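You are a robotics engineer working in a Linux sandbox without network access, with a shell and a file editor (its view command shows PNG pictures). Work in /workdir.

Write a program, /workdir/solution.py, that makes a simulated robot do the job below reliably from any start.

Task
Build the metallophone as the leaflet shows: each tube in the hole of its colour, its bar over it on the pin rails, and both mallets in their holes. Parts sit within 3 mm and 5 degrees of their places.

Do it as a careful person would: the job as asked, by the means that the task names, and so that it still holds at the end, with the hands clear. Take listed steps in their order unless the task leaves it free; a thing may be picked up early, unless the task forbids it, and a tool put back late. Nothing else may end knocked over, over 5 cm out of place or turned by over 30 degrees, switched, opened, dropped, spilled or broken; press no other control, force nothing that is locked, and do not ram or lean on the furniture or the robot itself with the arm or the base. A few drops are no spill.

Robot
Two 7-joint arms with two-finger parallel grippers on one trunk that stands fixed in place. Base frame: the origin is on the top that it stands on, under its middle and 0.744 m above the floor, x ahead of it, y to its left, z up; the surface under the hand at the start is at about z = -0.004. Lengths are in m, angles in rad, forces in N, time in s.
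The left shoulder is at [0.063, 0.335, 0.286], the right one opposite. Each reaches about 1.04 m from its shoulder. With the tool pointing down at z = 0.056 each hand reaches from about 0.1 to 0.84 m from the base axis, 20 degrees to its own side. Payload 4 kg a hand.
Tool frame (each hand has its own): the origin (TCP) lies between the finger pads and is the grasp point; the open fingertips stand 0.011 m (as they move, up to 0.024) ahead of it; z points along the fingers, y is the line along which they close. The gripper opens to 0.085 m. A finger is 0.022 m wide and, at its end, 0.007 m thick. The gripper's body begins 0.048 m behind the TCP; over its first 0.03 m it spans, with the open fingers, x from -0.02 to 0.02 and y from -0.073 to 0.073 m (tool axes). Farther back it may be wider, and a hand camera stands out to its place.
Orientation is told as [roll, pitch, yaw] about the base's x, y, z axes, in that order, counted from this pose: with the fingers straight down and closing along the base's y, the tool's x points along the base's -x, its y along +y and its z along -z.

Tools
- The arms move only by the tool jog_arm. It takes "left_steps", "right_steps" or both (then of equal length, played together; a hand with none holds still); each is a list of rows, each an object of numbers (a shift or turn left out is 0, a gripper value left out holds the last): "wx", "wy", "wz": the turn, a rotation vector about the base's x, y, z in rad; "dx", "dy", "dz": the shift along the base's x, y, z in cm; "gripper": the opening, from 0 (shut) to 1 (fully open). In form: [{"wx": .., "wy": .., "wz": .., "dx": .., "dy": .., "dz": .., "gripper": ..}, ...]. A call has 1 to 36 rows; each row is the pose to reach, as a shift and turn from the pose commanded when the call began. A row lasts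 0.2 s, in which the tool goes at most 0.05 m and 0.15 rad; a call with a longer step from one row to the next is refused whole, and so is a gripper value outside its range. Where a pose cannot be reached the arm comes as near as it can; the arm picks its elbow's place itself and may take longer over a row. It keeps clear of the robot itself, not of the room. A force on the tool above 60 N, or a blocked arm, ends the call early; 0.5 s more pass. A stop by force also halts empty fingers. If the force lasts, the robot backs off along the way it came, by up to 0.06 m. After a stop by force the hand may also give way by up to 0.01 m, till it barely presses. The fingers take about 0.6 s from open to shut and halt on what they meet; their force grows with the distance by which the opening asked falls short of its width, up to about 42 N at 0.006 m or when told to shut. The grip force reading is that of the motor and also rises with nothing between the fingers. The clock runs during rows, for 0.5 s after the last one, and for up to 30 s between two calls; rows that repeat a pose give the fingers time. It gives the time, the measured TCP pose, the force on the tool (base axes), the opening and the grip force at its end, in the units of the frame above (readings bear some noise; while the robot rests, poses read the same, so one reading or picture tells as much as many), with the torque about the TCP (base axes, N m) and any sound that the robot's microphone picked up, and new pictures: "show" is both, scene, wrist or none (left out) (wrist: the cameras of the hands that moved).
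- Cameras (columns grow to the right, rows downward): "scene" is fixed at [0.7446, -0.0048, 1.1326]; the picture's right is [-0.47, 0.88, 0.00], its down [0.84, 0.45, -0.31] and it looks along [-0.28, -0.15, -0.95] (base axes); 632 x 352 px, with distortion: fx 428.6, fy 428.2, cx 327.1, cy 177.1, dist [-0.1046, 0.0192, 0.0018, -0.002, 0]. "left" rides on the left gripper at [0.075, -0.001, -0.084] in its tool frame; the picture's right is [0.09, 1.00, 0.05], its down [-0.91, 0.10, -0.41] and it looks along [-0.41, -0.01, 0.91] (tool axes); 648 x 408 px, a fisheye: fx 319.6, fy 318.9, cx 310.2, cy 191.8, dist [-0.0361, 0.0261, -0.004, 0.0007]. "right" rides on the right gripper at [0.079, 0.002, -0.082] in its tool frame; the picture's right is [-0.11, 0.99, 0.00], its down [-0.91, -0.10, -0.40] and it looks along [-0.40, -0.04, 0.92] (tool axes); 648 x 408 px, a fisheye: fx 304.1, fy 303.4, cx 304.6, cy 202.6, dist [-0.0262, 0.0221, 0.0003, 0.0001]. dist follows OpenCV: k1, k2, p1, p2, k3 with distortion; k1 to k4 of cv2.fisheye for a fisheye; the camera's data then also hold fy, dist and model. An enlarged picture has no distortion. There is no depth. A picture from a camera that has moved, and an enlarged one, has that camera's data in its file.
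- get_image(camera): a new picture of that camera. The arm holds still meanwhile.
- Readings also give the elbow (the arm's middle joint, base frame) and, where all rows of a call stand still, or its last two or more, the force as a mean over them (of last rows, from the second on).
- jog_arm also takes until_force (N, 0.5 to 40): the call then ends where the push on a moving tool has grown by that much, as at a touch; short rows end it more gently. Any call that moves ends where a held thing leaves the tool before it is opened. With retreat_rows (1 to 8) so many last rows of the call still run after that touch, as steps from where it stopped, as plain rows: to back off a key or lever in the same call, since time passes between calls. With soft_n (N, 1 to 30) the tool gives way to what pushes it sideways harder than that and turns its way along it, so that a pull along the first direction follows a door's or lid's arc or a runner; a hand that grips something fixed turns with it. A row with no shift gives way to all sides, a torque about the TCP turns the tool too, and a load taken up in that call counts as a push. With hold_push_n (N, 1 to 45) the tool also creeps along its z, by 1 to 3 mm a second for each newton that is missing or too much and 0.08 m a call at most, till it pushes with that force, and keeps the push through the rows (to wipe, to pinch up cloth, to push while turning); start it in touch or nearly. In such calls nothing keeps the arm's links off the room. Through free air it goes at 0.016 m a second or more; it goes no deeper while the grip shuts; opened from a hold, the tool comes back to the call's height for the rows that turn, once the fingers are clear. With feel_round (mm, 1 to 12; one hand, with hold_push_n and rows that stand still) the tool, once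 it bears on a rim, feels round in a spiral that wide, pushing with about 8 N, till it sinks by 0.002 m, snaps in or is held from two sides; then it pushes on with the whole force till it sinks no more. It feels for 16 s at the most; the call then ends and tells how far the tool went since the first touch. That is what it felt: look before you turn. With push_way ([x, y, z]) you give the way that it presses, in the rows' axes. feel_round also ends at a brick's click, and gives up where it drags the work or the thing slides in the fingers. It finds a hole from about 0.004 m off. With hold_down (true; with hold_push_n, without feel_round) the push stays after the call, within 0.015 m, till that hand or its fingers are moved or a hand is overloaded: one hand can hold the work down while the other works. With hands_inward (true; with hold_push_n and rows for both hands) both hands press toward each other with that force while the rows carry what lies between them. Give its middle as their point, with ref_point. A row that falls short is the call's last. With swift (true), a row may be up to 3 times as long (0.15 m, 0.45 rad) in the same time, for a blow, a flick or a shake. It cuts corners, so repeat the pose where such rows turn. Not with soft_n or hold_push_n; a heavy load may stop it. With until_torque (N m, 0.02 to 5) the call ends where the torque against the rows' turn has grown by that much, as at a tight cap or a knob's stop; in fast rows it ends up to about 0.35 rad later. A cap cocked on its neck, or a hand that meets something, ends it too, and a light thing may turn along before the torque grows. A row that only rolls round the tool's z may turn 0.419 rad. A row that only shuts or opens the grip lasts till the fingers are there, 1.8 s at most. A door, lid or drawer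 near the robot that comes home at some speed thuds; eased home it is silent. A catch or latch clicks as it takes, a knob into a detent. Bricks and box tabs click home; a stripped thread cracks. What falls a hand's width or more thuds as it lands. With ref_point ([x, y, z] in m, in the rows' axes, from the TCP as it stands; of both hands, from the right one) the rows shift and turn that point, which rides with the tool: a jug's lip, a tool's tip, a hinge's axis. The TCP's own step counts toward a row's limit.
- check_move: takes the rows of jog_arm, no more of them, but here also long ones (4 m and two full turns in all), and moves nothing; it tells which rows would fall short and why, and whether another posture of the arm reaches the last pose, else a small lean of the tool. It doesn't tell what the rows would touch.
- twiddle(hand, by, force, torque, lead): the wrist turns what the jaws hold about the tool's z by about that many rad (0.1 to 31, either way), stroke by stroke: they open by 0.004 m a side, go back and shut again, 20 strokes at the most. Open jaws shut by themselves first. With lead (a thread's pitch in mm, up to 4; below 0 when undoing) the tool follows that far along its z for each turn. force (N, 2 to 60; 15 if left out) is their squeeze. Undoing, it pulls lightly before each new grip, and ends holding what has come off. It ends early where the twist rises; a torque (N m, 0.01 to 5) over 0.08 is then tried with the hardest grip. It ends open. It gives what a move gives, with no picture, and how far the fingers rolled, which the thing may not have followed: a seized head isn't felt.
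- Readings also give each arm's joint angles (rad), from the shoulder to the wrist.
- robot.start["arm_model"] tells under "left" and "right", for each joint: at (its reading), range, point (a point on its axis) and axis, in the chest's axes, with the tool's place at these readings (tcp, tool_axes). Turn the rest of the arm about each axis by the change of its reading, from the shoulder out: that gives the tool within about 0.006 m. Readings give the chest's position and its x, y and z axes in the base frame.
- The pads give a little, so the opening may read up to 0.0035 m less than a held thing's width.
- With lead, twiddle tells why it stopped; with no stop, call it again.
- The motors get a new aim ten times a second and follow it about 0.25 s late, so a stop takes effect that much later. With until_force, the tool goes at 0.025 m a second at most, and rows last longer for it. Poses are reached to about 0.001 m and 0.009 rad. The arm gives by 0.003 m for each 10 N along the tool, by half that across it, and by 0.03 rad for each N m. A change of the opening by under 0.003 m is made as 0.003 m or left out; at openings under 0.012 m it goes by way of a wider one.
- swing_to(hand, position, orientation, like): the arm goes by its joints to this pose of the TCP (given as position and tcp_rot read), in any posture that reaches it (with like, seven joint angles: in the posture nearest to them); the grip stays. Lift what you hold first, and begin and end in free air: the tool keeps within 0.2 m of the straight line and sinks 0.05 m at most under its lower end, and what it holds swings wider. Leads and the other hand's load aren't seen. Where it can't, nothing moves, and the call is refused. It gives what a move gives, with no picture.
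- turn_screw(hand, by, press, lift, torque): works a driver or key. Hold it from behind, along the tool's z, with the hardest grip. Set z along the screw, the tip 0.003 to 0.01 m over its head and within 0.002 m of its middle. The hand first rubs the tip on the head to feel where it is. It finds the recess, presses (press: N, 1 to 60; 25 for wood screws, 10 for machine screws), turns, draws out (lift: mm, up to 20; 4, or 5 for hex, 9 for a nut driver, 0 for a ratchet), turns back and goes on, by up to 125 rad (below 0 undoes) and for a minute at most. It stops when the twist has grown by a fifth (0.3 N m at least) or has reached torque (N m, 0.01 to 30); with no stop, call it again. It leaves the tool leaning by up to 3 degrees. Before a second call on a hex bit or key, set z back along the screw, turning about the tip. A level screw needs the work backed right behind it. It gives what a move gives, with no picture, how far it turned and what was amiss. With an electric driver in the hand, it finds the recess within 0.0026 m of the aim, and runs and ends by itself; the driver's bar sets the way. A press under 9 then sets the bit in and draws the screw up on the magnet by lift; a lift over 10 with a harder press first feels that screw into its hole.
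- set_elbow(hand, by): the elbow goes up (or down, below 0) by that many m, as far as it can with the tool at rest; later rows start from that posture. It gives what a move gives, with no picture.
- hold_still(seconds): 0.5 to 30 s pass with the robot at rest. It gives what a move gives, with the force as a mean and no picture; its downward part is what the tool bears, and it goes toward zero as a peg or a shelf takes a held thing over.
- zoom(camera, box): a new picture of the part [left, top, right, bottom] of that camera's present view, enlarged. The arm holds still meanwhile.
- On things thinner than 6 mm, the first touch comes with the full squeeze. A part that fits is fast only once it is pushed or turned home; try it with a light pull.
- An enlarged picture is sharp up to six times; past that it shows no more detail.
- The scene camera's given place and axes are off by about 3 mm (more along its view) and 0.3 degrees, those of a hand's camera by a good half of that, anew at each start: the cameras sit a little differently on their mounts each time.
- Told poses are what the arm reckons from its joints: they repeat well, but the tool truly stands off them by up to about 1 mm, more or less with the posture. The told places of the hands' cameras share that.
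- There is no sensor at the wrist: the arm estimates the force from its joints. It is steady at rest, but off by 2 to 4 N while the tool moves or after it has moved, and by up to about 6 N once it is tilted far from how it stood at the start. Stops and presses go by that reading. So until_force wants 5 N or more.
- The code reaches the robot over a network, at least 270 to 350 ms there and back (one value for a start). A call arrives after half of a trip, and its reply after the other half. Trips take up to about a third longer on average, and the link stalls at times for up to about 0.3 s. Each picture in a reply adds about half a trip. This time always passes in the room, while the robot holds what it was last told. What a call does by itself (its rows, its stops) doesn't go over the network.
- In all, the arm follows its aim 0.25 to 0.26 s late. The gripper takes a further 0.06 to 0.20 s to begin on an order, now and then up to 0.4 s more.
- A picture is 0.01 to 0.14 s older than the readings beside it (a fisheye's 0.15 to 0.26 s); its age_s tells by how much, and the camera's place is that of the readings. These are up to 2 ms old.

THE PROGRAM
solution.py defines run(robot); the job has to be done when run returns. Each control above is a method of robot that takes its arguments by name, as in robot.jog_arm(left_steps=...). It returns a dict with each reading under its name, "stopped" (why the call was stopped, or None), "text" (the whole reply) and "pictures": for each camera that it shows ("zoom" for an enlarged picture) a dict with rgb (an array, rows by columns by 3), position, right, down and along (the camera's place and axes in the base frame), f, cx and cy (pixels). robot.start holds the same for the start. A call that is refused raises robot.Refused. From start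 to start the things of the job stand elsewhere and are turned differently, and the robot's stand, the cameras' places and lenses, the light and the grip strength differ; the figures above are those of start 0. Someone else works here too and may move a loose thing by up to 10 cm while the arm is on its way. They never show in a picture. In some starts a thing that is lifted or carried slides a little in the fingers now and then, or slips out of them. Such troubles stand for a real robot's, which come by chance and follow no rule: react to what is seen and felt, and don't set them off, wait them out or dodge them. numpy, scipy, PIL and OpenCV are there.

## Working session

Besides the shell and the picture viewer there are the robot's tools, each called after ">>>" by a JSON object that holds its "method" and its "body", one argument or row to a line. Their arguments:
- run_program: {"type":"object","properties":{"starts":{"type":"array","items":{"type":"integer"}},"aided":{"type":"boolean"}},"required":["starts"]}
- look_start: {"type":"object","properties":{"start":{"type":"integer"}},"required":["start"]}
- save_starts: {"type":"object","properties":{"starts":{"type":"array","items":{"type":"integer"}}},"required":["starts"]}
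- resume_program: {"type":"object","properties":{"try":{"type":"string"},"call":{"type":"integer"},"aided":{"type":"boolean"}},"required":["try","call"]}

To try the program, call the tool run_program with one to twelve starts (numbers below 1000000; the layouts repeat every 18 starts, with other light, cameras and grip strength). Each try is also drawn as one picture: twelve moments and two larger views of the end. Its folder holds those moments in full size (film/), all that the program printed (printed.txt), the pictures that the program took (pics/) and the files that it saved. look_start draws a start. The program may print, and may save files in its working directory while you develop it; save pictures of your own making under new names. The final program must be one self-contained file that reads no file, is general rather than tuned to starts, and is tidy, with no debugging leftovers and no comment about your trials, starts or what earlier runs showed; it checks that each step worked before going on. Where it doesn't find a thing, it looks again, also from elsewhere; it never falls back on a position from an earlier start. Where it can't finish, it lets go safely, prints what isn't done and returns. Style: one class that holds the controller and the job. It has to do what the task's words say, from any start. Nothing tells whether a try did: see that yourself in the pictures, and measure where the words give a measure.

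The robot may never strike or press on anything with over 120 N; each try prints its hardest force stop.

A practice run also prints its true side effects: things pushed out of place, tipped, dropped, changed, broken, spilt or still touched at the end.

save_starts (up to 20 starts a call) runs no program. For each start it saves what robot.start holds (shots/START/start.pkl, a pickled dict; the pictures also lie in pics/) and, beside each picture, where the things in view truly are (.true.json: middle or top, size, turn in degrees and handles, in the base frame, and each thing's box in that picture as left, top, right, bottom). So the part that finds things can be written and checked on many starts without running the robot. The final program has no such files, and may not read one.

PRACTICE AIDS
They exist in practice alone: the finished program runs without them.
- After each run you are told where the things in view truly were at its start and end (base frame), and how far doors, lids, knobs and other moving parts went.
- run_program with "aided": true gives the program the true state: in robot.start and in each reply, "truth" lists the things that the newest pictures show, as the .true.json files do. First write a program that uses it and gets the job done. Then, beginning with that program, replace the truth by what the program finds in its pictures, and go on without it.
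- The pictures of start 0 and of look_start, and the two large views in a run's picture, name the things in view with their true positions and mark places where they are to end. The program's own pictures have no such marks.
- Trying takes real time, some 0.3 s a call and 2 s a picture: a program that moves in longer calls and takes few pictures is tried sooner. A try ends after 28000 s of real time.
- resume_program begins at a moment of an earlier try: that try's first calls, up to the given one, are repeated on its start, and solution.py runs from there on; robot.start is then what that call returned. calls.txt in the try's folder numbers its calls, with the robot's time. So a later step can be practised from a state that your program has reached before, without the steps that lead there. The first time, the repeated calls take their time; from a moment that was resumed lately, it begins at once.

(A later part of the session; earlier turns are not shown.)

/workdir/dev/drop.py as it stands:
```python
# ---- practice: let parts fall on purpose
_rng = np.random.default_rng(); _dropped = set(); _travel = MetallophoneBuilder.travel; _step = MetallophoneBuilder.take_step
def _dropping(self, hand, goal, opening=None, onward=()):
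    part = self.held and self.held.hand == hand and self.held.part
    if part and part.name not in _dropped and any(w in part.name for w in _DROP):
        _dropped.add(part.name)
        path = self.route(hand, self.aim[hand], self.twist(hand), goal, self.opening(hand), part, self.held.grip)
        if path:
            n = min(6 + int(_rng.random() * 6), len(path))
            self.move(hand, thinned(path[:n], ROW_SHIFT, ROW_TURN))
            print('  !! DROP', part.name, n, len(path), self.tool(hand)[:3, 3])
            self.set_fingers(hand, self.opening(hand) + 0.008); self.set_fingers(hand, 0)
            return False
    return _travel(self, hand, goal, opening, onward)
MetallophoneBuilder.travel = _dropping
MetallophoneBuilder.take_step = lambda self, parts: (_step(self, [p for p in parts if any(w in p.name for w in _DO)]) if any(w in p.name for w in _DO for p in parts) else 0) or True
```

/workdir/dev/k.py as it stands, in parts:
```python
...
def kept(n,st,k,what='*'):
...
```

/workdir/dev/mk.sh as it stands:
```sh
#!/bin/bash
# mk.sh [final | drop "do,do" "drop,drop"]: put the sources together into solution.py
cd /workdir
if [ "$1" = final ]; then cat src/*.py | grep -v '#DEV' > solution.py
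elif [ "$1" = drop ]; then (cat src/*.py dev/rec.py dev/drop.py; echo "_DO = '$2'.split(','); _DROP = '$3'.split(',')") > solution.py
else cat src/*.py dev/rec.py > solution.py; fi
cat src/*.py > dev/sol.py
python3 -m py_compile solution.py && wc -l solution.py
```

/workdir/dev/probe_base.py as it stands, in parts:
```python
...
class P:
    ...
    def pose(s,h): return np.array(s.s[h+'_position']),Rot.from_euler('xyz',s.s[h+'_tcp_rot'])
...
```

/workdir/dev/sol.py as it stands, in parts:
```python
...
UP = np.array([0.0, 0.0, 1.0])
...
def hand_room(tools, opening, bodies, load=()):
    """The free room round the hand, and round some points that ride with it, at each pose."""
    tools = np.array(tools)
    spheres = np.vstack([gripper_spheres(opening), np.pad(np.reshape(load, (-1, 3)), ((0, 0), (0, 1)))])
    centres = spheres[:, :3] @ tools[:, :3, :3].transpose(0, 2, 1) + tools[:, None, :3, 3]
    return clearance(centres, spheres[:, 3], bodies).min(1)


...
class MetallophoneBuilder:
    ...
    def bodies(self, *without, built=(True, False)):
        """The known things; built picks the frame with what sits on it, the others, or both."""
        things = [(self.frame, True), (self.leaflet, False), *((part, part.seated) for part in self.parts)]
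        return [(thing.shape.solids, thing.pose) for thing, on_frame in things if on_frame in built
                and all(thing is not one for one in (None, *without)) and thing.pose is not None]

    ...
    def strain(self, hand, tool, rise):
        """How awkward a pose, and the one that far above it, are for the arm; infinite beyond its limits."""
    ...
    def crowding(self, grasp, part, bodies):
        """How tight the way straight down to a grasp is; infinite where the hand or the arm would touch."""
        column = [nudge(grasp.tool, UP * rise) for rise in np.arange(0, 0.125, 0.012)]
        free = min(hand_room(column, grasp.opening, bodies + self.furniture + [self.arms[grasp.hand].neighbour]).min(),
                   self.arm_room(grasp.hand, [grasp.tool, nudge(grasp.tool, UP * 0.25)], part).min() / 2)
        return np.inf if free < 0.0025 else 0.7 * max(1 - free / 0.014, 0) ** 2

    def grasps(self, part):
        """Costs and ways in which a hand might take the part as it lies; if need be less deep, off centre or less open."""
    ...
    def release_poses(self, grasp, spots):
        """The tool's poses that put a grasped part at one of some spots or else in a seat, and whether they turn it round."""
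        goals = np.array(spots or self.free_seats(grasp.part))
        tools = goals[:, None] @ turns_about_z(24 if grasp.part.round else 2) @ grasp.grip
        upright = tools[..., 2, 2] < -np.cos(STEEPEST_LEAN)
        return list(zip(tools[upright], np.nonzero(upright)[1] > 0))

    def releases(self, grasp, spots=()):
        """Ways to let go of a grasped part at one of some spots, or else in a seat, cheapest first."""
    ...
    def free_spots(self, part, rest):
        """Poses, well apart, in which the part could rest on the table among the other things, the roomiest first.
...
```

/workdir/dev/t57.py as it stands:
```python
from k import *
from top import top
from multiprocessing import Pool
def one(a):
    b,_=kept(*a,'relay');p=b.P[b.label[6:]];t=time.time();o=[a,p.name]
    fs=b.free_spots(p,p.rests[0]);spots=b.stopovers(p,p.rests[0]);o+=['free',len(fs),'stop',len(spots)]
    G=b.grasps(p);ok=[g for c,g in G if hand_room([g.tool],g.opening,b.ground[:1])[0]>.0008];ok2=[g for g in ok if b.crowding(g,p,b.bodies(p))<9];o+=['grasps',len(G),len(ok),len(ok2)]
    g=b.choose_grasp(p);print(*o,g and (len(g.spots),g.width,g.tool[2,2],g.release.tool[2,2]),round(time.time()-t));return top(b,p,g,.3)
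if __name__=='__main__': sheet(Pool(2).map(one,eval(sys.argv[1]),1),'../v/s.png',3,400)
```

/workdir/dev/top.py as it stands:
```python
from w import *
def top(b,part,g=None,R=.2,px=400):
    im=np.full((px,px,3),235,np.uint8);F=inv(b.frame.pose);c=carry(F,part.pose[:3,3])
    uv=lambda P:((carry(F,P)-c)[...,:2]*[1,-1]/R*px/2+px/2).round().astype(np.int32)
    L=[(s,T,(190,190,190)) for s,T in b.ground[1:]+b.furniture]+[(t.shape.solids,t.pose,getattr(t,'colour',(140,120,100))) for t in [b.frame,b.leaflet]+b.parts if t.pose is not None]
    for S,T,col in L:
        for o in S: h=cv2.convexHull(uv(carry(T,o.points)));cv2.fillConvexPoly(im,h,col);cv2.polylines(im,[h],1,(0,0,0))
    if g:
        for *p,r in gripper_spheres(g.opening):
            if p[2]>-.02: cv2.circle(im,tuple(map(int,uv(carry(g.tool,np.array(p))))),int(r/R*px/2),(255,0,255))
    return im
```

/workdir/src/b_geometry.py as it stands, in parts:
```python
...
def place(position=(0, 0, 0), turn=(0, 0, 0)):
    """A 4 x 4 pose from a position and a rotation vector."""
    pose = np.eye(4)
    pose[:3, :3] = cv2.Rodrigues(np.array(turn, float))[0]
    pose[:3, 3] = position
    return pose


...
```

```bash
cd /workdir; cat src/a_head.py src/b_geometry.py src/c_shapes.py
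```

```text
"""Build the metallophone in the leaflet's order: tubes, pin rails, bars, mallets.

Every thing is a small model of convex solids. The same models serve to find it in pictures,
to measure it to a fraction of a millimetre, and to keep the hands clear of it.
Lengths are in metres, angles in radians, and poses are 4 x 4 matrices.
"""
from functools import lru_cache
from heapq import heappop, heappush
from itertools import chain, groupby, islice, product
from types import SimpleNamespace as Record

import cv2
import numpy as np
from numpy.linalg import inv, norm
from scipy.ndimage import gaussian_filter1d
from scipy.optimize import least_squares, linear_sum_assignment
from scipy.spatial import ConvexHull
from scipy.spatial.transform import Rotation

HANDS = ("left", "right")
UP = np.array([0.0, 0.0, 1.0])
FINGERS_DOWN = np.diag([-1.0, 1.0, -1.0])
FULL_OPENING = 0.085
ROW_SHIFT, ROW_TURN, ROWS_A_CALL = 0.045, 0.14, 36
STRETCH = (0.262, 0.727)        # usable distances from shoulder to wrist
BEND = 2.0                      # usable bend of the wrist
STEEPEST_LEAN = 1.2             # of the tool from upright
BERTH = 0.39                    # distance that a travelling tool keeps from its shoulder
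OVERHEAD = 0.36                 # a tool this high clears all that stands on the table
HOVER = 0.04                    # height over its grip from which a part is measured
TOUCH = 14.0                    # newtons at which a careful move stops
GIVE = 0.0003                   # how far the arm gives way to each newton
EDGE_CONTRAST = 14.0            # grey levels of an edge that counts half
FAINT, SURE, CLEAR = 0.3, 0.45, 0.56        # evidence from which a sighting counts, is trusted, needs no second look
MOUNT_ERRORS = ([[0.005], [0.005]], [[0.002], [0.003]])     # shift and turn: fixed camera, hand's camera
LEVEL = np.diag([0.003, 0.003, 0.0005, 0.001, 0.001, 0.03])     # how a thing that rests level may be off
STEADY = np.diag([0.0015, 0.0015, 0.001, 0.002, 0.002, 0.005])
ASKEW = np.diag([0.003, 0.003, 0.003, 0.03, 0.03, 0.03])
IN_HAND = np.diag([0.003, 0.0015, 0.004, 0.02, 0.04, 0.02])
SCATTER = np.random.default_rng(0).normal(size=(2000, 6)) * (0.3 + abs(np.linspace(-2, 2, 2000)))[:, None]
LEADS = np.array([[0, 0], [0, 0], [13, 0], [-13, 0], [0, 10], [0, -10], [26, 0], [-26, 0]]) * 1e-4   # aim of each try
CONCESSIONS = np.array([[0, 0], [0, 2], [0, 4], [6, 3], [-6, 3]]) * 1e-3      # a grasp's shift aside and back
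CELL = 0.002                    # grid on which things are searched for

# The kit at its nominal size, from the lowest note to the highest; its true size is measured.
COLOURS = {"red": (160, 62, 56), "orange": (190, 105, 58), "yellow": (192, 155, 58), "green": (82, 125, 76),
           "teal": (75, 125, 128), "blue": (68, 83, 145), "purple": (115, 80, 140), "pink": (190, 122, 143)}
LETTERS = "CDEFGABC"
FELT, RUBBER = (105, 42, 45), (62, 55, 52)
TUBE_LENGTHS = 0.082 * 2 ** (-np.array([0, 2, 4, 5, 7, 9, 11, 12]) / 12)
HOLE_PITCH = 0.037
HOLES_X = (np.arange(8) - 3.5) * HOLE_PITCH
DOWELS = np.array([[-0.156, 0.0497], [0.156, 0.03265]])
PINS_Y = np.interp(HOLES_X, *DOWELS.T)
MALLET_HOLE = (0.1733, 0.06215)
FRAME_HEIGHT, FOOT_HEIGHT, DOWEL_HEIGHT, COLLAR_HEIGHT = 0.1004, 0.0138, 0.0139, 0.0102
RAIL_HEIGHT, FELT_HEIGHT, PIN_HEIGHT = 0.0165, 0.002, 0.0143
BAR_WIDTH, BAR_HEIGHT, RACK_HEIGHT = 0.028, 0.0061, 0.012
BACKGROUNDS = np.array([[0.13, 0.02, 0.025], [0.09, -0.02, 0.025], [0.06, 0.022, 0.025], [0.17, 0, 0]])   # plain spots
HEAD_RADII, SHAFT_LENGTH, SHAFT_TAPER, STAND_FLOOR = (0.0122, 0.0141), 0.19, 0.0035, 0.0057


# ---------------------------------------------------------------- poses and solids

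def place(position=(0, 0, 0), turn=(0, 0, 0)):
    """A 4 x 4 pose from a position and a rotation vector."""
    pose = np.eye(4)
    pose[:3, :3] = cv2.Rodrigues(np.array(turn, float))[0]
    pose[:3, 3] = position
    return pose


def carry(pose, points):
    return points @ pose[:3, :3].T + pose[:3, 3]


def nudge(pose, shift=(0, 0, 0), turn=(0, 0, 0)):
    """The pose shifted, and turned about its own origin, in the outer axes."""
    out = place(turn=turn) @ pose
    out[:3, 3] = pose[:3, 3] + shift
    return out


def gap(start, end):
    """The shift and the turn that nudge one pose into another."""
    return end[:3, 3] - start[:3, 3], Rotation.from_matrix(end[:3, :3] @ start[:3, :3].T).as_rotvec()


@lru_cache
def turns_about_z(count):
    return np.array([place(turn=UP * 2 * np.pi * index / count) for index in range(count)])


def unit(vectors):
    return vectors / (norm(vectors, axis=-1, keepdims=True) + 1e-12)


def bearing(vectors):
    return np.arctan2(vectors[..., 1], vectors[..., 0])


def side_of(hypotenuse, other_side):
    return np.sqrt(max(hypotenuse ** 2 - other_side ** 2, 0))


def lattice(*axes):
    return np.stack(np.meshgrid(*axes, indexing="ij"), -1).reshape(-1, len(axes)).astype(float)


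def spread(reach, step):
    count = int(round(reach / step))
    return np.arange(-count, count + 1) * step


def circle(radius, centre=(0, 0, 0), corners=32):
    angles = np.arange(corners) * 2 * np.pi / corners
    return np.c_[np.cos(angles), np.sin(angles), 0 * angles] * radius + centre


def rectangle(half_x, half_y, centre=(0, 0, 0)):
    return np.array([[1, 1, 0], [-1, 1, 0], [-1, -1, 0], [1, -1, 0]]) * [half_x, half_y, 0] + centre


def along_loop(loop, spacing):
    """Evenly spaced points on a closed polygon, and its direction at each."""
    sides = np.roll(loop, -1, 0) - loop
    ends = np.r_[0, np.cumsum(norm(sides, axis=1))]
    count = max(int(ends[-1] / spacing), 16)
    stations = (np.arange(count) + 0.37) * ends[-1] / count
    side = np.searchsorted(ends, stations, "right") - 1
    ways = unit(sides[side])
    return loop[side] + ways * (stations - ends[side])[:, None], ways


def solid(points):
    """The convex hull of some points."""
    planes = np.unique(ConvexHull(points).equations.round(7), axis=0)
    return Record(points=points, planes=planes, low=points.min(0), high=points.max(0))


def block(half_x, half_y, bottom, top, at=(0, 0)):
    return solid(np.vstack([rectangle(half_x, half_y, (*at, z)) for z in (bottom, top)]))


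def lathe(profile, at=(0, 0), corners=32):
    """An upright convex solid of revolution, from (radius, height) pairs."""
    return solid(np.vstack([circle(radius, (*at, z), corners) for radius, z in profile]))


def clearance(centres, radii, bodies, enough=0.03):
    """How far each sphere is from the bodies, which are (solids, pose) pairs."""
    radii = np.broadcast_to(radii, centres.shape[:-1])
    room = np.full(radii.shape, enough)
    for solids, pose in bodies:
        corners = carry(pose, np.vstack([one.points for one in solids]))
        outside = np.maximum(corners.min(0) - centres, centres - corners.max(0))
        near = outside.max(-1) < radii + enough
        local = carry(inv(pose), centres[near])
        for one in solids if len(local) else ():
            distance = (local @ one.planes[:, :3].T + one.planes[:, 3]).max(1)
            to_box = norm(local - local.clip(one.low, one.high), axis=1)
            distance = np.where(to_box > 0, np.maximum(distance, to_box), distance)
            room[near] = np.minimum(room[near], distance - radii[near])
    return room


def hidden(points, eye, bodies, skin=0.0):
    """Which points lie behind the bodies, grown by a skin, when seen from the eye."""
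    behind = np.zeros(len(points), bool)
    for solids, pose in bodies:
        start = carry(inv(pose), eye)
        rays = carry(inv(pose), points) - start
        ways = unit(rays)
        for one in solids:
            middle = (one.low + one.high) / 2 - start
            bound = norm(one.high - one.low) / 2 + abs(skin)
            near = np.flatnonzero((middle @ middle - (ways @ middle) ** 2 < bound ** 2) & ~behind)
            rate = rays[near] @ one.planes[:, :3].T + 1e-12
            meet = -(one.planes[:, :3] @ start + one.planes[:, 3] - skin) / rate
            enter = np.where(rate < 0, meet, 0).max(1, initial=0)
            behind[near] = enter < np.where(rate > 0, meet, 1).min(1, initial=1)
    return behind


def silhouette(one, eye):
    """The corners of a solid that make its outline for the eye."""
    normal = one.planes[np.argmax(one.planes @ np.r_[eye, 1]), :3]
    first = unit(np.cross(normal, np.eye(3)[np.argmin(abs(normal))]))
    rays = one.points - eye
    flat = rays @ np.c_[first, np.cross(normal, first)] / (rays @ normal)[:, None]
    flat = (flat - flat.mean(0)).astype(np.float32)
    return one.points[cv2.convexHull(flat, returnPoints=False)[:, 0]]


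def thinned(path, shift, turn):
    """Drop poses from a path as far as the steps that remain stay this short."""
    kept = [path[0]]
    for pose, after in zip(path[1:], path[2:]):
        if any(norm(change) >= most for change, most in zip(gap(kept[-1], after), (shift, turn))):
            kept.append(pose)
        elif unit(pose[:3, 3] - kept[-1][:3, 3]) @ (leg := after[:3, 3] - pose[:3, 3]) < 0.9 * norm(leg) - 0.001:
            kept.append(pose)
    return kept[1:] + [path[-1]]


def in_axes(pose, changes):
    """Rows of shifts and turns, given in the axes of a pose, in the outer axes."""
    return changes @ np.kron(np.eye(2), pose[:3, :3].T)


def cheapest_first(options, surcharge):
    """Yield (cost, option) pairs by rising cost; the slow surcharge is only worked out for those in question."""
    queue = sorted((cost, index, False) for index, (cost, _) in enumerate(options) if cost < np.inf)
    while queue:
        cost, index, complete = heappop(queue)
        if complete:
            yield cost, options[index][1]
        elif (cost := cost + surcharge(options[index][1])) < np.inf:
            heappush(queue, (cost, index, True))


def cheapest(ranked):
    return next((option for _, option in ranked), None)


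def first_item(items):
    return items[0]


# ---------------------------------------------------------------- the things

def make_shape(size, drawn, marks=(), undrawn=(), paint=(), tips=(), holds=(), level=0.0, entry=0.0):
    """A thing's model, scaled to its size.

    drawn: solids whose outline shows; marks: further visible loops; paint: points that bear its colour;
    level: height of the face that shows from above;
    tips: points that must meet the hole or the pins; entry: how far above its seat they first do.
    """
    drawn, undrawn = ([solid(one.points * size) for one in solids] for solids in (drawn, undrawn))
    return Record(drawn=drawn, solids=drawn + undrawn, marks=[loop * size for loop in marks],
                  paint=np.reshape(paint, (-1, 3)) * size, tips=np.reshape(tips, (-1, 3)) * size,
                  holds=[Record(**{**vars(one), "width": one.width * size, "at": one.at * size}) for one in holds],
                  level=level * size, entry=entry * size, drop=min(entry * size - 0.004, 0.012))


def hold(width, bite, at=(0, 0, 0), axis=1, pitch=0.8, spare=False, beside=slice(0)):
    """A place where the fingers may close along one of a shape's axes; their tips go past it by the bite.

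    A spare hold only serves for a part that has fallen over; beside picks the solids that could be in its way.
    """
    return Record(width=width, bite=bite, at=np.array(at, float), axis=axis, pitch=pitch, spare=spare, beside=beside)


def frame_shape(size):
    """Origin in the middle of the top face, x towards the high notes, y towards the back."""
    dowel = [(0.00383, 0), (0.00383, DOWEL_HEIGHT - 0.002), (0.0026, DOWEL_HEIGHT)]
    dowels = [lathe(dowel, (x, y * side), 16) for x, y in DOWELS for side in (1, -1)]
    rings = [circle(radius, (x, 0, 0)) for x in HOLES_X for radius in (0.0172, 0.0129)]
    holes = [circle(0.0041, (MALLET_HOLE[0], MALLET_HOLE[1] * side, 0)) for side in (1, -1)]
    legs = [block(half_x, half_y, -FRAME_HEIGHT, top, (x * side, 0)) for side in (1, -1)
            for x, half_x, half_y, top in ((0.146, 0.007, 0.072, -0.012), (0.158, 0.023, 0.083, FOOT_HEIGHT - FRAME_HEIGHT))]
    return make_shape(size, [block(0.1853, 0.0777, -0.012, 0)] + dowels, rings + holes, legs,
                      paint=[circle(0.0152, (x, 0, 0)) for x in HOLES_X])


def tube_shape(size, note):
    """Origin in the middle of the collar."""
    top = COLLAR_HEIGHT / 2
    foot = top - TUBE_LENGTHS[note]
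    collar = lathe([(0.0145, top), (0.015, top - 0.0005), (0.015, -top)])
    pipe = lathe([(0.012, -top), (0.012, foot + 0.003), (0.0102, foot)])
    paint = [circle(0.0126, (0, 0, top), 24), circle(0.0151, corners=12),
             *(circle(0.0121, (0, 0, foot * share), 12) for share in (0.35, 0.6))]
    holds = [hold(0.03, 0.007), hold(0.024, 0.007, (0, 0, foot + 0.012), spare=True, beside=slice(1)),
             hold(top - foot, 0.007, (0, 0, (top + foot) / 2), axis=2, spare=True)]
    return make_shape(size, [collar, pipe], [circle(0.01072, (0, 0, top))], paint=np.vstack(paint),
                      tips=(0, 0, foot), holds=holds, level=top, entry=-top - foot)


def rail_shape(size):
    """Origin in the middle of the wood, x along it."""
    half, top = norm(DOWELS[1] - DOWELS[0]) / 2, RAIL_HEIGHT / 2
    felt = top + FELT_HEIGHT
    pin = [(0.0023, felt), (0.0023, felt + PIN_HEIGHT - 0.002), (0.0013, felt + PIN_HEIGHT)]
    solids = [block(half + 0.0118, 0.0078, -top, top), block(half - 0.0102, 0.0059, top, felt)]
    solids += [lathe(pin, (x * half / DOWELS[1, 0], 0), 12) for x in HOLES_X]
    holds = [hold(0.0156, 0.004, (x, 0, 0)) for x in spread(HOLE_PITCH, HOLE_PITCH)]
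    holds += [hold(0.0046, 0.005, (x, 0, felt + PIN_HEIGHT), axis=0, pitch=0, spare=True, beside=slice(2))
              for x in HOLES_X[3:5]]
    return make_shape(size, solids, [circle(0.00445, (x, 0, top)) for x in (-half, half)],
                      paint=lattice((HOLES_X[1:, None] - [0.014, 0.023]).ravel(), [-0.002, 0.002], [felt]),
                      tips=[(-half, 0, -top), (half, 0, -top)], holds=holds, level=top, entry=DOWEL_HEIGHT)


def bar_shape(size, note):
    """Origin in its middle, x along it towards the top of its letter."""
    hole, top = PINS_Y[note], BAR_HEIGHT / 2
    stations = np.outer([-1, 1], [0.014, hole / 2 + 0.004, hole - 0.008, hole + 0.01, hole * 1.6]).ravel()
    return make_shape(size, [block(hole / 0.554, BAR_WIDTH / 2, -top, top)],
                      [circle(0.0032, (x, 0, z)) for x in (-hole, hole) for z in (-top, top)],
                      paint=lattice(stations, [-0.008, 0, 0.008], [-top, top]),
                      tips=[(-hole, 0, -top), (hole, 0, -top)], level=top, entry=PIN_HEIGHT,
                      holds=[hold(BAR_WIDTH, 0.004, (x, 0, 0)) for x in spread(0.037, 0.037)])


def mallet_shape(size):
    """Origin in the middle of the head, with the shaft hanging down. The stub is its lower end."""
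    head = lathe([np.multiply(HEAD_RADII, (np.sin(a), np.cos(a))) for a in np.linspace(0.15, 3, 12)], corners=20)
    shaft, stub = (lathe([(0.0035, top), (0.0035, SHAFT_TAPER - SHAFT_LENGTH), (0.002, -SHAFT_LENGTH)], corners=16)
                   for top in (-HEAD_RADII[1], 0.015 - SHAFT_LENGTH))
    holds = [hold(2 * HEAD_RADII[0], 0.009), hold(0.007, 0.006, (0, 0, -0.045), spare=True, beside=slice(1))]
    shape = make_shape(size, [head, shaft], paint=head.points[::5], tips=(0, 0, -SHAFT_LENGTH),
                       holds=holds, entry=FRAME_HEIGHT - FOOT_HEIGHT)
    shape.stub = make_shape(size, [stub], undrawn=[head, shaft])
    shape.end, shape.radius = UP * (SHAFT_TAPER - SHAFT_LENGTH) * size, 0.0035 * size
    return shape


def leaflet_shape(size):
    """Origin on the table, under the middle of its lower edge; it leans back towards y."""
    slope = place((0, 0, 0.002), (np.pi / 3, 0, 0))
    board = solid(carry(slope, block(0.21, 0.1485, -0.003, 0, (0, 0.1485)).points))
    return make_shape(size, [board], undrawn=[solid(np.vstack([board.points, board.points * [1, 1, 0]]) * [0.8, 1, 1])])


def make_parts(size):
    """The loose parts in the leaflet's order.

    seats: where on the frame it may go; laid_out and rests: its pose over the table at first and after a fall;
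    skin: points that span it; core: points along its middle; unrest: how far off a first guess of its pose may be.
    """
    def part(name, shape, colour, seats, height, rests, letter=""):
        kind, corners = name.split()[-1], np.vstack([one.points for one in shape.solids])
        spans, is_round = np.c_[corners.min(0), corners.max(0)], kind in ("tube", "mallet")
        levers = np.array([norm(np.delete(corners, axis, 1), axis=1).max() for axis in range(3)])
        core = np.linspace(0, 0.85 * shape.tips[0], 20) if is_round else np.outer(spread(0.9, 0.05), [spans[0, 1], 0, 0])
        return Record(name=name, kind=kind, round=is_round, shape=shape, colour=colour, core=core,
                      skin=lattice(*(np.linspace(low, high, int((high - low) / 0.015) + 2) for low, high in spans)),
                      seats=[place(np.multiply(at, size), UP * yaw) for *at, yaw in seats],
                      laid_out=place(UP * height * size), rests=[place(UP * z * size, (roll, 0, 0)) for z, roll in rests],
                      unrest=np.diag([0.005] * 3 + list(np.minimum(0.008 / levers, 0.2))), letter=letter,
                      pose=None, score=0.0, seated=False, seat=None, disturbed=False, last_seen=None, doubted=[], searches=0)

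    slant = bearing(DOWELS[1] - DOWELS[0])
    on_dowels = [(0, DOWELS[:, 1].mean() * side, RAIL_HEIGHT / 2, slant * side) for side in (1, -1)]
    in_holes = [(MALLET_HOLE[0], MALLET_HOLE[1] * side, SHAFT_LENGTH + FOOT_HEIGHT - FRAME_HEIGHT, 0) for side in (1, -1)]
    on_felt, in_stand = RAIL_HEIGHT + FELT_HEIGHT + BAR_HEIGHT / 2, SHAFT_LENGTH + STAND_FLOOR
    tubes, bars, rails, mallets = [], [], [], []
    for note, (name, colour) in enumerate(COLOURS.items()):
        height, slope = TUBE_LENGTHS[note] - COLLAR_HEIGHT / 2, 0.003 / (TUBE_LENGTHS[note] - 0.0135)
        tubes.append(part(f"{name} tube", tube_shape(size, note), colour, [(HOLES_X[note], 0, COLLAR_HEIGHT / 2, 0)],
                          height, [(height, 0), (COLLAR_HEIGHT / 2, np.pi), (0.015, np.pi / 2 - slope)]))
        bars.append(part(f"{name} bar", bar_shape(size, note), colour, [(HOLES_X[note], 0, on_felt, np.pi / 2)],
                         RACK_HEIGHT + BAR_HEIGHT / 2, [(BAR_HEIGHT / 2, 0)], LETTERS[note]))
    for name in ("first", "second"):
        rails.append(part(f"{name} rail", rail_shape(size), FELT, on_dowels,
                          RAIL_HEIGHT / 2, [(RAIL_HEIGHT / 2, 0), (0.0078, np.pi / 2)]))
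        mallets.append(part(f"{name} mallet", mallet_shape(size), RUBBER, in_holes,
                            in_stand, [(HEAD_RADII[0], np.pi / 2 - 0.045)]))
    return tubes + rails + bars + mallets


def finger_length(opening):
    """How far the fingertips stand ahead of the tool's origin; they swing on an arc."""
    return 0.0572 * np.sqrt(1 - (opening / 0.1144 - 0.092) ** 2) - 0.0324


@lru_cache
def gripper_spheres(opening):
    """Gripper, camera and wrist as rows of x, y, z and radius in the tool's frame."""
    half, tip = opening / 2, finger_length(opening)
    rows = [(x, half + 0.0036, tip - back, 0.0036)
            for x in np.linspace(-0.0074, 0.0074, 4) for back in np.arange(0.0036, 0.036, 0.005)]
    rows += [(0, half + 0.008, tip - back, 0.0065) for back in np.arange(0.012, 0.042, 0.007)]
    links = [(0.011, (half + 0.011, tip - 0.044), (0.013, -0.075)), (0.006, (0.062, tip - 0.096), (0.04, -0.085)),
             (0.006, (half + 0.028, tip - 0.05), (0.062, tip - 0.096))]
    rows += [(x * side, *at, 0.008) for x, *ends in links for side in (1, -1) for at in np.linspace(*ends, 5)]
    rows += [(0, half + 0.018, tip - 0.047, 0.009), (0, 0.012, -0.062, 0.015), (0, 0.026, -0.082, 0.016),
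             (-0.042, 0.004, -0.096, 0.016), (0.066, 0.011, -0.155, 0.016), (0.066, 0.032, -0.155, 0.016)]
    rows += [(x, -y, z, radius) for x, y, z, radius in rows]
    rows += [(*at, 0.012) for at in circle(0.027, (0, 0, -0.113), 10)]
    rows += [(0, 0, -back, 0.04) for back in np.arange(0.135, 0.3, 0.03)]
    return np.array(rows + [(0.082, 0, -0.1, 0.021), (0.055, 0, -0.118, 0.01)])


def hand_room(tools, opening, bodies, load=()):
    """The free room round the hand, and round some points that ride with it, at each pose."""
    tools = np.array(tools)
    spheres = np.vstack([gripper_spheres(opening), np.pad(np.reshape(load, (-1, 3)), ((0, 0), (0, 1)))])
    centres = spheres[:, :3] @ tools[:, :3, :3].transpose(0, 2, 1) + tools[:, None, :3, 3]
    return clearance(centres, spheres[:, 3], bodies).min(1)


def approaches(part, hold):
    """Tool poses that take a part by one of its holds, each with how far it is askew to the faces it grips."""
    along, upright = part.pose[:3, 2], abs(part.pose[2, 2]) > 0.95
    closings = np.outer([1, -1], part.pose[:3, hold.axis])
    if part.round and hold.axis != 2:
        first = unit(np.cross(along, (1, 0, 0) if upright else UP))
        closings = circle(1, corners=24)[:, :2] @ [first, np.cross(along, first)]
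    if hold.spare and abs(along[2]) > 0.7 or hold.width > FULL_OPENING - 0.004:
        return
    for closing in closings[abs(closings[:, 2]) < 0.6]:
        ahead = unit(np.cross(UP, closing))
        axes = place(carry(part.pose, hold.at))
        axes[:3, :3] = np.c_[ahead, closing, np.cross(ahead, closing)]
        for pitch, roll in product(spread(hold.pitch, 0.2), [0] if part.round or hold.spare else spread(0.45, 0.09)):
            corner = np.clip(pitch / 0.3, -1, 1) * (hold.bite - 0.011)
            yield (axes @ place(turn=(roll, 0, 0)) @ place(turn=(0, pitch, 0))
                   @ place((-corner, 0, hold.bite - finger_length(hold.width)))), abs(roll)


def grip_on(part, tool):
    """The tool's pose on a part once the fingers have closed. Their pads turn a rail nearly square."""
    across = max([*part.pose[:3, :2].T, *-part.pose[:3, :2].T], key=tool[:3, 1].dot)
    return inv(nudge(part.pose, turn=0.8 * np.cross(across, tool[:3, 1]) * (part.kind == "rail"))) @ tool


def tool_pose(position, angles):
    """The tool's pose from a position and roll, pitch and yaw as the robot tells them."""
    pose = place(position)
    pose[:3, :3] = Rotation.from_euler("xyz", angles).as_matrix() @ FINGERS_DOWN
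    return pose


def tool_angles(pose):
    return Rotation.from_matrix(pose[:3, :3] @ FINGERS_DOWN).as_euler("xyz")
```

```bash
cd /workdir/dev; ./mk.sh; sed -i 's/round(time.time()-t))/round(time.time()-t),flush=True)/' t57.py; timeout 550 python3 t57.py "[(22,61,234),(22,61,583),(22,61,880)]" 2>&1 | tail; cat k.py
```

```text
1895 solution.py
(22, 61, 234) first rail free 12 stop 18 grasps 56 56 44 None 92
(22, 61, 583) second mallet free 22 stop 12 grasps 1920 1018 0 None 130
(22, 61, 880) first mallet free 20 stop 13 grasps 2070 1040 313 (13, np.float64(0.00756968393975769), np.float64(-0.999999999997999), np.float64(-0.9971694522063587)) 75
# kept(run,start,call): builder and views as kept by the recorder
from ov import *
import time,io,contextlib
MetallophoneBuilder.show=MetallophoneBuilder.keep=lambda*a:0
MetallophoneBuilder.note=lambda s,w,sc,c:print('   %s %.2f'%(w,sc),(c[0]*1000).round(1),(c[1]*1000).round())
def kept(n,st,k,what='*'):
    run=rundir(n,st);f=min(f for f in glob.glob(f'{run}/keep_*_{what}.pkl') if int(f.split('keep_')[1][:4])>=k);k=int(f.split('keep_')[1][:4])
    label,state,cams,vs=pickle.load(open(f,'rb'));r=Replay(run);b=MetallophoneBuilder(Record(start=r.start,log=[]));arms=b.arms;vars(b).update(state);b.arms=arms
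    for c,(e,bal) in cams.items(): b.cameras[c].error,b.cameras[c].balance=e,bal
    for e in r.log[:k]:
        if isinstance(e[2],dict): b.readings.update(e[2])
    for p,q in zip(b.parts,make_parts(b.size)):
        vars(p).update({a:v for a,v in vars(q).items() if a not in vars(p) or a not in('pose','score','seated','seat','disturbed','last_seen','doubted','searches')})
    views=[]
    for call,cam,pose,mask,bal in vs:
        v=make_view(list(r.reply(call)['pictures'].values())[0],cam);v.pose=pose;v.balance=bal;v.mask=np.unpackbits(mask)[:v.mask.size].reshape(v.mask.shape);views.append(v)
    b.P={p.name:p for p in b.parts};b.label=label;b.call=k
    return b,views
def quiet(): return contextlib.redirect_stdout(io.StringIO())
```

```bash
cd /workdir/dev; cat > t58.py <<'E'
from k import *
b,_=kept(22,61,234,'relay');p=b.P[b.label[6:]]
print(p.pose.round(3),b.table,b.size)
fs=b.free_spots(p,p.rests[0]);spots=fs+[s@place(UP*.0024,(r,0,0)) for s in fs for r in(-.4,.4)]
G=b.grasps(p)
import collections
print(collections.Counter((round(g.width,4),g.hand,len(b.release_poses(g,spots))) for c,g in G))
for c,g in G:
    if g.width<.006:
        R=b.release_poses(g,spots)
        print(round(c,2),g.hand,round(b.crowding(g,p,b.bodies(p)),2),round(hand_room([g.tool],g.opening,b.ground[:1])[0],4),len(R),sum(b.strain(g.hand,t,.03)<99 for t,_ in R),len(list(b.releases(g,spots))))
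E
python3 t58.py | head -50
```

```text
[[-0.694  0.016  0.72   0.551]
 [ 0.72   0.019  0.694 -0.06 ]
 [-0.002  1.    -0.024  0.009]
 [ 0.     0.     0.     1.   ]] -0.0007605695016821706 1.0813834199653842
Counter({(np.float64(0.005), 'left', 24): 32, (np.float64(0.005), 'right', 24): 24})
0.56 left inf 0.0045 24 18 0
2.56 left inf 0.0045 24 18 0
0.8 left inf 0.0065 24 18 0
2.8 left inf 0.0065 24 18 0
1.04 left 0.37 0.0085 24 18 0
3.04 left 0.37 0.0085 24 18 0
2.72 left 0.45 0.0075 24 18 0
4.72 left 0.45 0.0075 24 18 0
0.5 left 0.03 0.0045 24 14 2
2.5 left 0.03 0.0045 24 14 2
0.74 left 0.01 0.0065 24 14 2
2.74 left 0.01 0.0065 24 14 2
0.98 left 0.0 0.0085 24 14 2
2.98 left 0.0 0.0085 24 14 2
2.66 left 0.0 0.0075 24 14 2
4.66 left 0.0 0.0075 24 14 2
1.46 right inf 0.0045 24 12 0
3.46 right inf 0.0045 24 12 0
1.7 right inf 0.0065 24 12 0
3.7 right inf 0.0065 24 12 0
1.94 right 0.37 0.0085 24 12 0
3.94 right 0.37 0.0085 24 12 0
3.62 right 0.45 0.0075 24 12 0
5.62 right 0.45 0.0075 24 12 0
0.51 right 0.03 0.0045 24 0 0
2.51 right 0.03 0.0045 24 0 0
0.75 right 0.01 0.0065 24 0 0
2.75 right 0.01 0.0065 24 0 0
0.99 right 0.0 0.0085 24 0 0
2.99 right 0.0 0.0085 24 0 0
2.67 right 0.0 0.0075 24 0 0
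4.67 right 0.0 0.0075 24 0 0
0.56 left inf 0.0044 24 18 0
2.56 left inf 0.0044 24 18 0
0.8 left inf 0.0064 24 18 0
2.8 left inf 0.0064 24 18 0
1.04 left 0.38 0.0084 24 18 0
3.04 left 0.38 0.0084 24 18 0
2.72 left 0.45 0.0074 24 18 0
4.72 left 0.45 0.0074 24 18 0
0.5 left 0.01 0.0044 24 14 2
2.5 left 0.01 0.0044 24 14 2
0.74 left 0.0 0.0064 24 14 2
2.74 left 0.0 0.0064 24 14 2
0.98 left 0.0 0.0084 24 14 2
```

View /workdir/v/s.png

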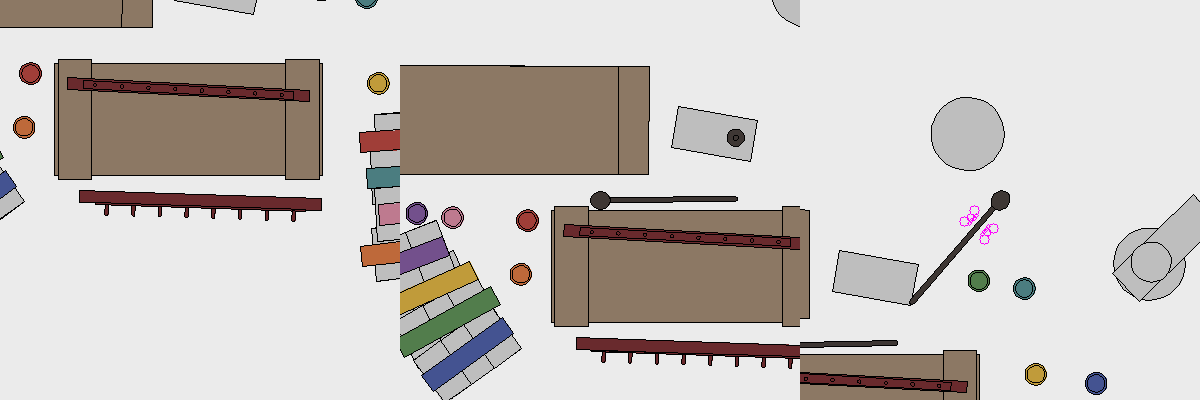

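```bash
cd /workdir; cat src/f_arms.py
```

```text
# ---------------------------------------------------------------- the controller and the job

class Mishap(Exception):
    """A step did not go as it should."""


def require(condition, trouble):
    if not condition:
        raise Mishap(trouble)


def other_than(hand):
    return HANDS[hand == "left"]


class MetallophoneBuilder:
    def __init__(self, robot):
        self.robot = robot
        self.readings = dict(robot.start)
        self.aim = {hand: self.tool(hand) for hand in HANDS}
        self.arms = {hand: self.measure_arm(hand) for hand in HANDS}
        lenses = [make_view(picture, name) for name, picture in robot.start["pictures"].items()]
        self.cameras = {lens.camera: Record(lens=lens, error=np.eye(4), balance=np.full(3, lens.gain, np.float32))
                        for lens in lenses}
        for hand in HANDS:
            self.cameras[hand].mount = inv(self.tool(hand)) @ self.cameras[hand].lens.told
            self.arms[other_than(hand)].neighbour = self.parked_arm(hand)
        self.pole = [lathe([(0.03, 0.1), (0.03, 1.0)], (-0.004, 0))], np.eye(4)
        trunk = [lathe([(0.054, -0.01), (0.054, 0.05)]), block(0.085, 0.029, 0.05, 0.125, (-0.035, 0))]
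        trunk += [lathe([(0.055, -0.01), (0.055, 0.33)], arm.shoulder[:2]) for arm in self.arms.values()]
        self.size, self.table = 1.0, 0.0
        self.frame = self.leaflet = self.work_area = None
        self.parts, self.ground, self.furniture = [], [], [(trunk, np.eye(4)), self.pole]
        self.held, self.unreached = None, []

    # ------------------------------------------------------------ the arms

    def ask(self, control, **arguments):
        """Use one of the robot's controls and keep its readings. Gives the reply, or None if it was refused."""
        try:
            reply = getattr(self.robot, control)(**arguments)
        except self.robot.Refused:
            return None
        self.readings.update(reply)
        return reply

    def measure_arm(self, hand):
        model = self.robot.start["arm_model"][hand]
        joints = np.array(model["point"]) + self.readings["chest position"]
        return Record(shoulder=np.r_[joints[0, :2], joints[1, 2]], upper=norm(joints[3] - joints[1]),
                      fore=norm(joints[5] - joints[3]), wrist=norm(np.subtract(model["tcp"], model["point"][5])),
                      first_sense=np.sign(model["axis"][0][2]),
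                      last_sense=-np.sign(np.dot(model["axis"][6], model["tool_axes"][2])))

    def tool(self, hand):
        return tool_pose(self.readings[hand + "_position"], self.readings[hand + "_tcp_rot"])

    def opening(self, hand):
        return self.readings[hand + "_gripper_width"]

    def posture(self, hand, tool):
        """The arm with its elbow up: how far it stretches, how its wrist bends, and its last joint's twist."""
        arm = self.arms[hand]
        wrist = tool[:3, 3] - arm.wrist * tool[:3, 2]
        stretch, out = norm(wrist - arm.shoulder), unit(wrist - arm.shoulder)
        ahead = min((stretch ** 2 + arm.upper ** 2 - arm.fore ** 2) / (2 * stretch), arm.upper)
        elbow = arm.shoulder + ahead * out + np.sqrt(arm.upper ** 2 - ahead ** 2) * unit(UP - out[2] * out)
        x, y, z = unit(wrist - elbow) @ tool[:3, :3]
        return Record(stretch=stretch, elbow=elbow, wrist=wrist, bend=np.arccos(z), twist=np.arctan2(y, x))

    def arm_spheres(self, hand, elbow, wrist):
        centres = np.vstack([np.linspace(self.arms[hand].shoulder, elbow, 10), np.linspace(elbow, wrist, 8)])
        return np.c_[centres, np.full(len(centres), 0.048)]

    def twist(self, hand):
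        return self.arms[hand].last_sense * self.readings[hand + "_joint angles"][6]

    def within_reach(self, hand, tool, spare=0.0):
        """The pose, shifted on the level as far as the arm's length and its wrist's bend need."""
        arm = self.arms[hand]
        out = tool[:3, 3] - arm.wrist * tool[:3, 2] - arm.shoulder
        level, height = out * [1, 1, 0], out[2]
        least, most = (side_of(bound, height) for bound in np.add(STRETCH, [spare, -spare]))
        slope = np.sin(BEND - np.arccos(tool[:3, 2] @ unit(level)) - 0.05)
        climb = arm.fore * min(slope, height / (arm.upper + arm.fore))
        most = min(most, side_of(arm.fore, climb) + side_of(arm.upper, height - climb))
        return nudge(tool, unit(level) * np.clip(norm(level), max(least, 0.17), most) - level)

    def rows(self, hand, poses):
        """The poses as rows for the arm; their turns run on smoothly past half a turn."""
        rows, last = [], np.zeros(3)
        for pose in poses:
            shift, turn = gap(self.aim[hand], pose)
            last = min((turn, turn - 2 * np.pi * unit(turn)), key=lambda same: norm(same - last))
            rows.append(dict(zip(("dx", "dy", "dz", "wx", "wy", "wz"), np.r_[100 * shift, last].tolist())))
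        return rows

    def move(self, hand, poses, opening=None, step=ROW_SHIFT, rest=0, **stops):
        """Go through the poses in straight lines and then stand for some rows. False if it was stopped."""
        path, last = [], self.aim[hand]
        for pose in poses:
            shift, turn = gap(last, pose)
            count = int(max(norm(shift) / step, norm(turn) / ROW_TURN)) + 1
            path += [nudge(last, shift * share, turn * share) for share in np.arange(1, count + 1) / count]
            last = pose
        path += [last] * rest
        for first in range(0, len(path), ROWS_A_CALL):
            some = path[first:first + ROWS_A_CALL]
            rows = self.rows(hand, some)
            if opening is not None:
                rows[0]["gripper"] = min(opening / FULL_OPENING, 1.0)
            reply = self.ask("jog_arm", **{hand + "_steps": rows}, **stops)
            shift, turn = gap(some[-1], self.tool(hand))
            if not reply or reply["stopped"] or norm(shift) > (0.007 if stops else 0.004) or norm(turn) > 0.03:
                self.aim[hand] = self.tool(hand)
                return False
            self.aim[hand] = some[-1] if stops else nudge(some[-1], shift / 4, turn / 4)
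        return True

    def set_fingers(self, hand, opening):
        return self.move(hand, [], opening, rest=1)

    def raise_elbow(self, hand):
        """Keep the arm's links high above the things on the table."""
        wanted = self.posture(hand, self.tool(hand)).elbow - self.readings[hand + "_elbow"]
        if norm(wanted) > 0.07 and wanted[2] > 0.012:
            self.ask("set_elbow", hand=hand, by=float(wanted[2]))

    def swing(self, hand, goal):
        """Go to a pose by the joints, into the posture in which all links lie in one upright plane."""
        arm, posture = self.arms[hand], self.posture(hand, goal)
        out = unit((posture.wrist - arm.shoulder) * [1, 1, 0])
        upper, fore = unit(posture.elbow - arm.shoulder), unit(posture.wrist - posture.elbow)
        joints = np.array([arm.first_sense * bearing(out), np.arcsin(upper @ out), 0, np.arccos(upper @ fore), 0,
                           posture.bend, arm.last_sense * posture.twist])
        if abs(joints - self.readings[hand + "_joint angles"]).max() > 0.4:
            self.ask("swing_to", hand=hand, position=goal[:3, 3].tolist(), orientation=tool_angles(goal).tolist(),
                     like=joints.tolist())
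            self.aim[hand] = self.tool(hand)

    def parking_pose(self, hand):
        """High up at the arm's own side, out of the other arm's way."""
        shoulder = self.arms[hand].shoulder
        aside = 0.55 * np.sign(shoulder[1])
        spot = shoulder * [1, 1, 0] + [BERTH * np.cos(aside), BERTH * np.sin(aside), OVERHEAD + 0.04]
        return tool_pose(spot, (0, 0, aside + np.pi + np.clip(self.twist(hand), -2.4, 2.4)))

    def parked_arm(self, hand):
        """The body that a parked arm is for the other one."""
        tool, shoulder = self.parking_pose(hand), self.arms[hand].shoulder
        elbow = self.posture(hand, tool).elbow + UP * 0.05
        upper = solid(np.vstack([circle(0.06, shoulder), circle(0.06, elbow)]))
        return [lathe([(0.06, 0), (0.06, shoulder[2])], shoulder[:2]), upper,
                lathe([(0.1, tool[2, 3] - 0.02), (0.1, elbow[2])], tool[:2, 3])], np.eye(4)

    def bodies(self, *without, built=(True, False)):
        """The known things; built picks the frame with what sits on it, the others, or both."""
        things = [(self.frame, True), (self.leaflet, False), *((part, part.seated) for part in self.parts)]
        return [(thing.shape.solids, thing.pose) for thing, on_frame in things if on_frame in built
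                and all(thing is not one for one in (None, *without)) and thing.pose is not None]

    def arm_room(self, hand, tools, without=None):
        """The free room round the arm's links at each pose of the tool."""
        postures = [self.posture(hand, tool) for tool in tools]
        links = np.array([self.arm_spheres(hand, posture.elbow, posture.wrist) for posture in postures])
        return clearance(links[..., :3], links[..., 3], self.bodies(without) + [self.pole, self.arms[hand].neighbour]).min(1)

    def room(self, hand, tools, opening, part=None, grip=None):
        """The free room round the arm, the hand and the part in its grip, at each pose."""
        load = carry(inv(grip), part.skin) if part else ()
        bodies = self.bodies(part) + self.furniture + self.ground + [self.arms[hand].neighbour]
        return np.minimum(hand_room(tools, opening, bodies, load), self.arm_room(hand, tools, part))

    def sweep(self, hand, start, twist, goal):
        """Places on the level, and angles, that lead the tool round its shoulder. The wrist turns the free way.

        Close to the shoulder the tool mainly goes in or out, for a turn there would wind up the arm.
        """
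        first, last = tool_angles(start), tool_angles(goal)
        outs = np.array([start, goal])[:, :2, 3] - self.arms[hand].shoulder[:2]
        radii, (begin, end) = norm(outs, axis=1), bearing(outs)
        spin = self.posture(hand, goal).twist - twist + end - begin
        last[2] += 2 * np.pi * round((first[2] + spin - last[2]) / (2 * np.pi))
        count = int(max((np.ptp(radii) + abs(end - begin) * 0.7) / 0.02, norm(last - first) / 0.065)) + 2
        angles = np.linspace(begin, end, count)
        berth = np.minimum(radii[0] + 0.5 * abs(angles - begin), radii[1] + 0.5 * abs(angles - end))
        radii = np.maximum(np.linspace(*radii, count), np.minimum(berth, BERTH))
        places = self.arms[hand].shoulder[:2] + np.c_[np.cos(angles), np.sin(angles)] * radii[:, None]
        return list(zip(places, np.linspace(first, last, count)))

    def route(self, hand, start, twist, goal, opening, part=None, grip=None):
        """Poses that lead up, across and down to the goal, as low as is safe; None if there is no such way."""
        across, best = self.sweep(hand, start, twist, goal), None
        lowest = max(start[2, 3], goal[2, 3], 0 if self.ground else OVERHEAD)
        ends = self.room(hand, [start, goal], opening, part, grip)
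        for height in np.arange(lowest, max(lowest, OVERHEAD) + 0.13, 0.03):
            climbs = [[nudge(end, UP * rise) for rise in np.arange(0, height - end[2, 3], 0.02)] for end in (start, goal)]
            path = climbs[0] + [tool_pose((*at, height), angles) for at, angles in across] + climbs[1][::-1]
            path = [start, *(self.within_reach(hand, pose) for pose in path[1:-1]), goal]
            places = np.array(path)[:, :3, 3]
            wanted = np.min([np.full(len(path), 0.015), *(free - 0.002 + 0.05 * norm(places - at, axis=1)
                                                          for free, at in zip(ends, places[[0, -1]]))], 0)
            spare = (self.room(hand, path, opening, part, grip) - wanted).min()
            if best is None or spare > best[0] + 0.001 or spare >= 0:
                best = spare, path
            if spare >= 0:
                break
        return best[1] if best[0] > -0.012 else None

    def reaches(self, hand, path):
        """Whether the robot, by its own word, can follow these poses."""
        some = path[::-(len(path) // ROWS_A_CALL + 1)][::-1]
        reply = self.ask("check_move", **{hand + "_steps": self.rows(hand, some)})
        if reply and "every row is in reach" not in reply["text"]: print('   !! check', reply["text"][:400])#DEV
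        return not reply or "every row is in reach" in reply["text"]

    def travel(self, hand, goal, opening=None, onward=()):
        """Take the hand, with what it holds, to a pose in free air from which it can reach some onward poses."""
        load = (self.held.part, self.held.grip) if self.held and self.held.hand == hand else ()
        path = self.route(hand, self.aim[hand], self.twist(hand), goal, opening or self.opening(hand), *load)
        if not path: print('   !! no route')#DEV
        path = path and thinned(path, ROW_SHIFT, ROW_TURN)
        if not (path and self.reaches(hand, [*path, *onward]) and self.move(hand, path, opening, rest=2)):
            return False
        self.raise_elbow(hand)
        return True

    def park(self, hand):
        """Wait high up at the arm's own side, out of the other arm's way. Gives whether the hand got there."""
        goal = self.parking_pose(hand)
        spot = goal[:3, 3]
        if norm(self.tool(hand)[:3, 3] - spot) > 0.03:
            if not self.travel(hand, goal):
                self.move(hand, [self.within_reach(hand, nudge(self.aim[hand], UP * rise))
                                 for rise in np.linspace(0, spot[2] - self.aim[hand][2, 3], 10)])
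            if self.tool(hand)[2, 3] > OVERHEAD:
                self.swing(hand, goal)
        return norm(self.tool(hand)[:3, 3] - spot) < 0.03

    # ------------------------------------------------------------ the cameras

    def camera_now(self, name):
        camera = self.cameras[name]
        told = self.tool(name) @ camera.mount if name in HANDS else camera.lens.told
        return Record(**{**vars(camera.lens), "pose": told @ camera.error})

    def look(self, name, points=None):
        """A new picture, enlarged on some points if any are given, with the robot masked out."""
        if points is None:
            picture = self.robot.get_image(camera=name)["pictures"][name]
        else:
            lens = self.camera_now(name)
            limit = np.array(lens.mask.shape[::-1])
            pixels = project(lens, points)
            pixels = pixels[pixels[:, 0] > -999].clip(0, limit) if pixels.max() > -999 else limit[None] / 2
            low, high = (pixels.min(0) - 12).clip(0, limit - 40), (pixels.max(0) + 12).clip(40, limit)
            picture = self.robot.zoom(camera=name, box=[int(edge) for edge in (*low, *high)])["pictures"]["zoom"]
        view = self.corrected(make_view(picture, name))
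        view.call = len(self.robot.log) - 1#DEV
        for hand in HANDS:
            tool, spheres = self.tool(hand), gripper_spheres(self.opening(hand))
            if hand == name:
                spheres = spheres[spheres[:, 2] > -0.09]
            spheres = np.c_[carry(tool, spheres[:, :3]), spheres[:, 3] * 1.25 + 0.0015]
            if hand != name:
                links = self.arm_spheres(hand, self.readings[hand + "_elbow"], self.posture(hand, tool).wrist)
                spheres = np.vstack([spheres, links]) + [0, 0, 0, 0.008]
            mask_out(view, spheres)
        return view

    def corrected(self, view):
        camera = self.cameras[view.camera]
        view.pose, view.balance = view.told @ camera.error, camera.balance / view.gain
        return view

    def overview(self):
        for hand in HANDS:
            self.park(hand)
        return self.look("scene")

    def look_down_on(self, hand, target, twist, height=OVERHEAD, lean=0.0):
        """Take the hand's camera to where it sees the target from above, or as near as the arm comes."""
        out = target - self.arms[hand].shoulder
        tool = tool_pose(np.r_[target[:2], height], (0, -lean, np.arctan2(out[1], out[0]) + np.pi + twist))
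        camera = tool @ self.cameras[hand].mount
        ray = camera[:3, :3] @ [0, -0.15, 1]
        tool[:3, 3] += target - camera[:3, 3] - ray * (target[2] - camera[2, 3]) / ray[2]
        tool[0, 3] = max(tool[0, 3], 0.2 + 0.3 * max(tool[0, 2], 0))
        self.park(other_than(hand))
        return self.travel(hand, self.within_reach(hand, tool, 0.025), FULL_OPENING)
```

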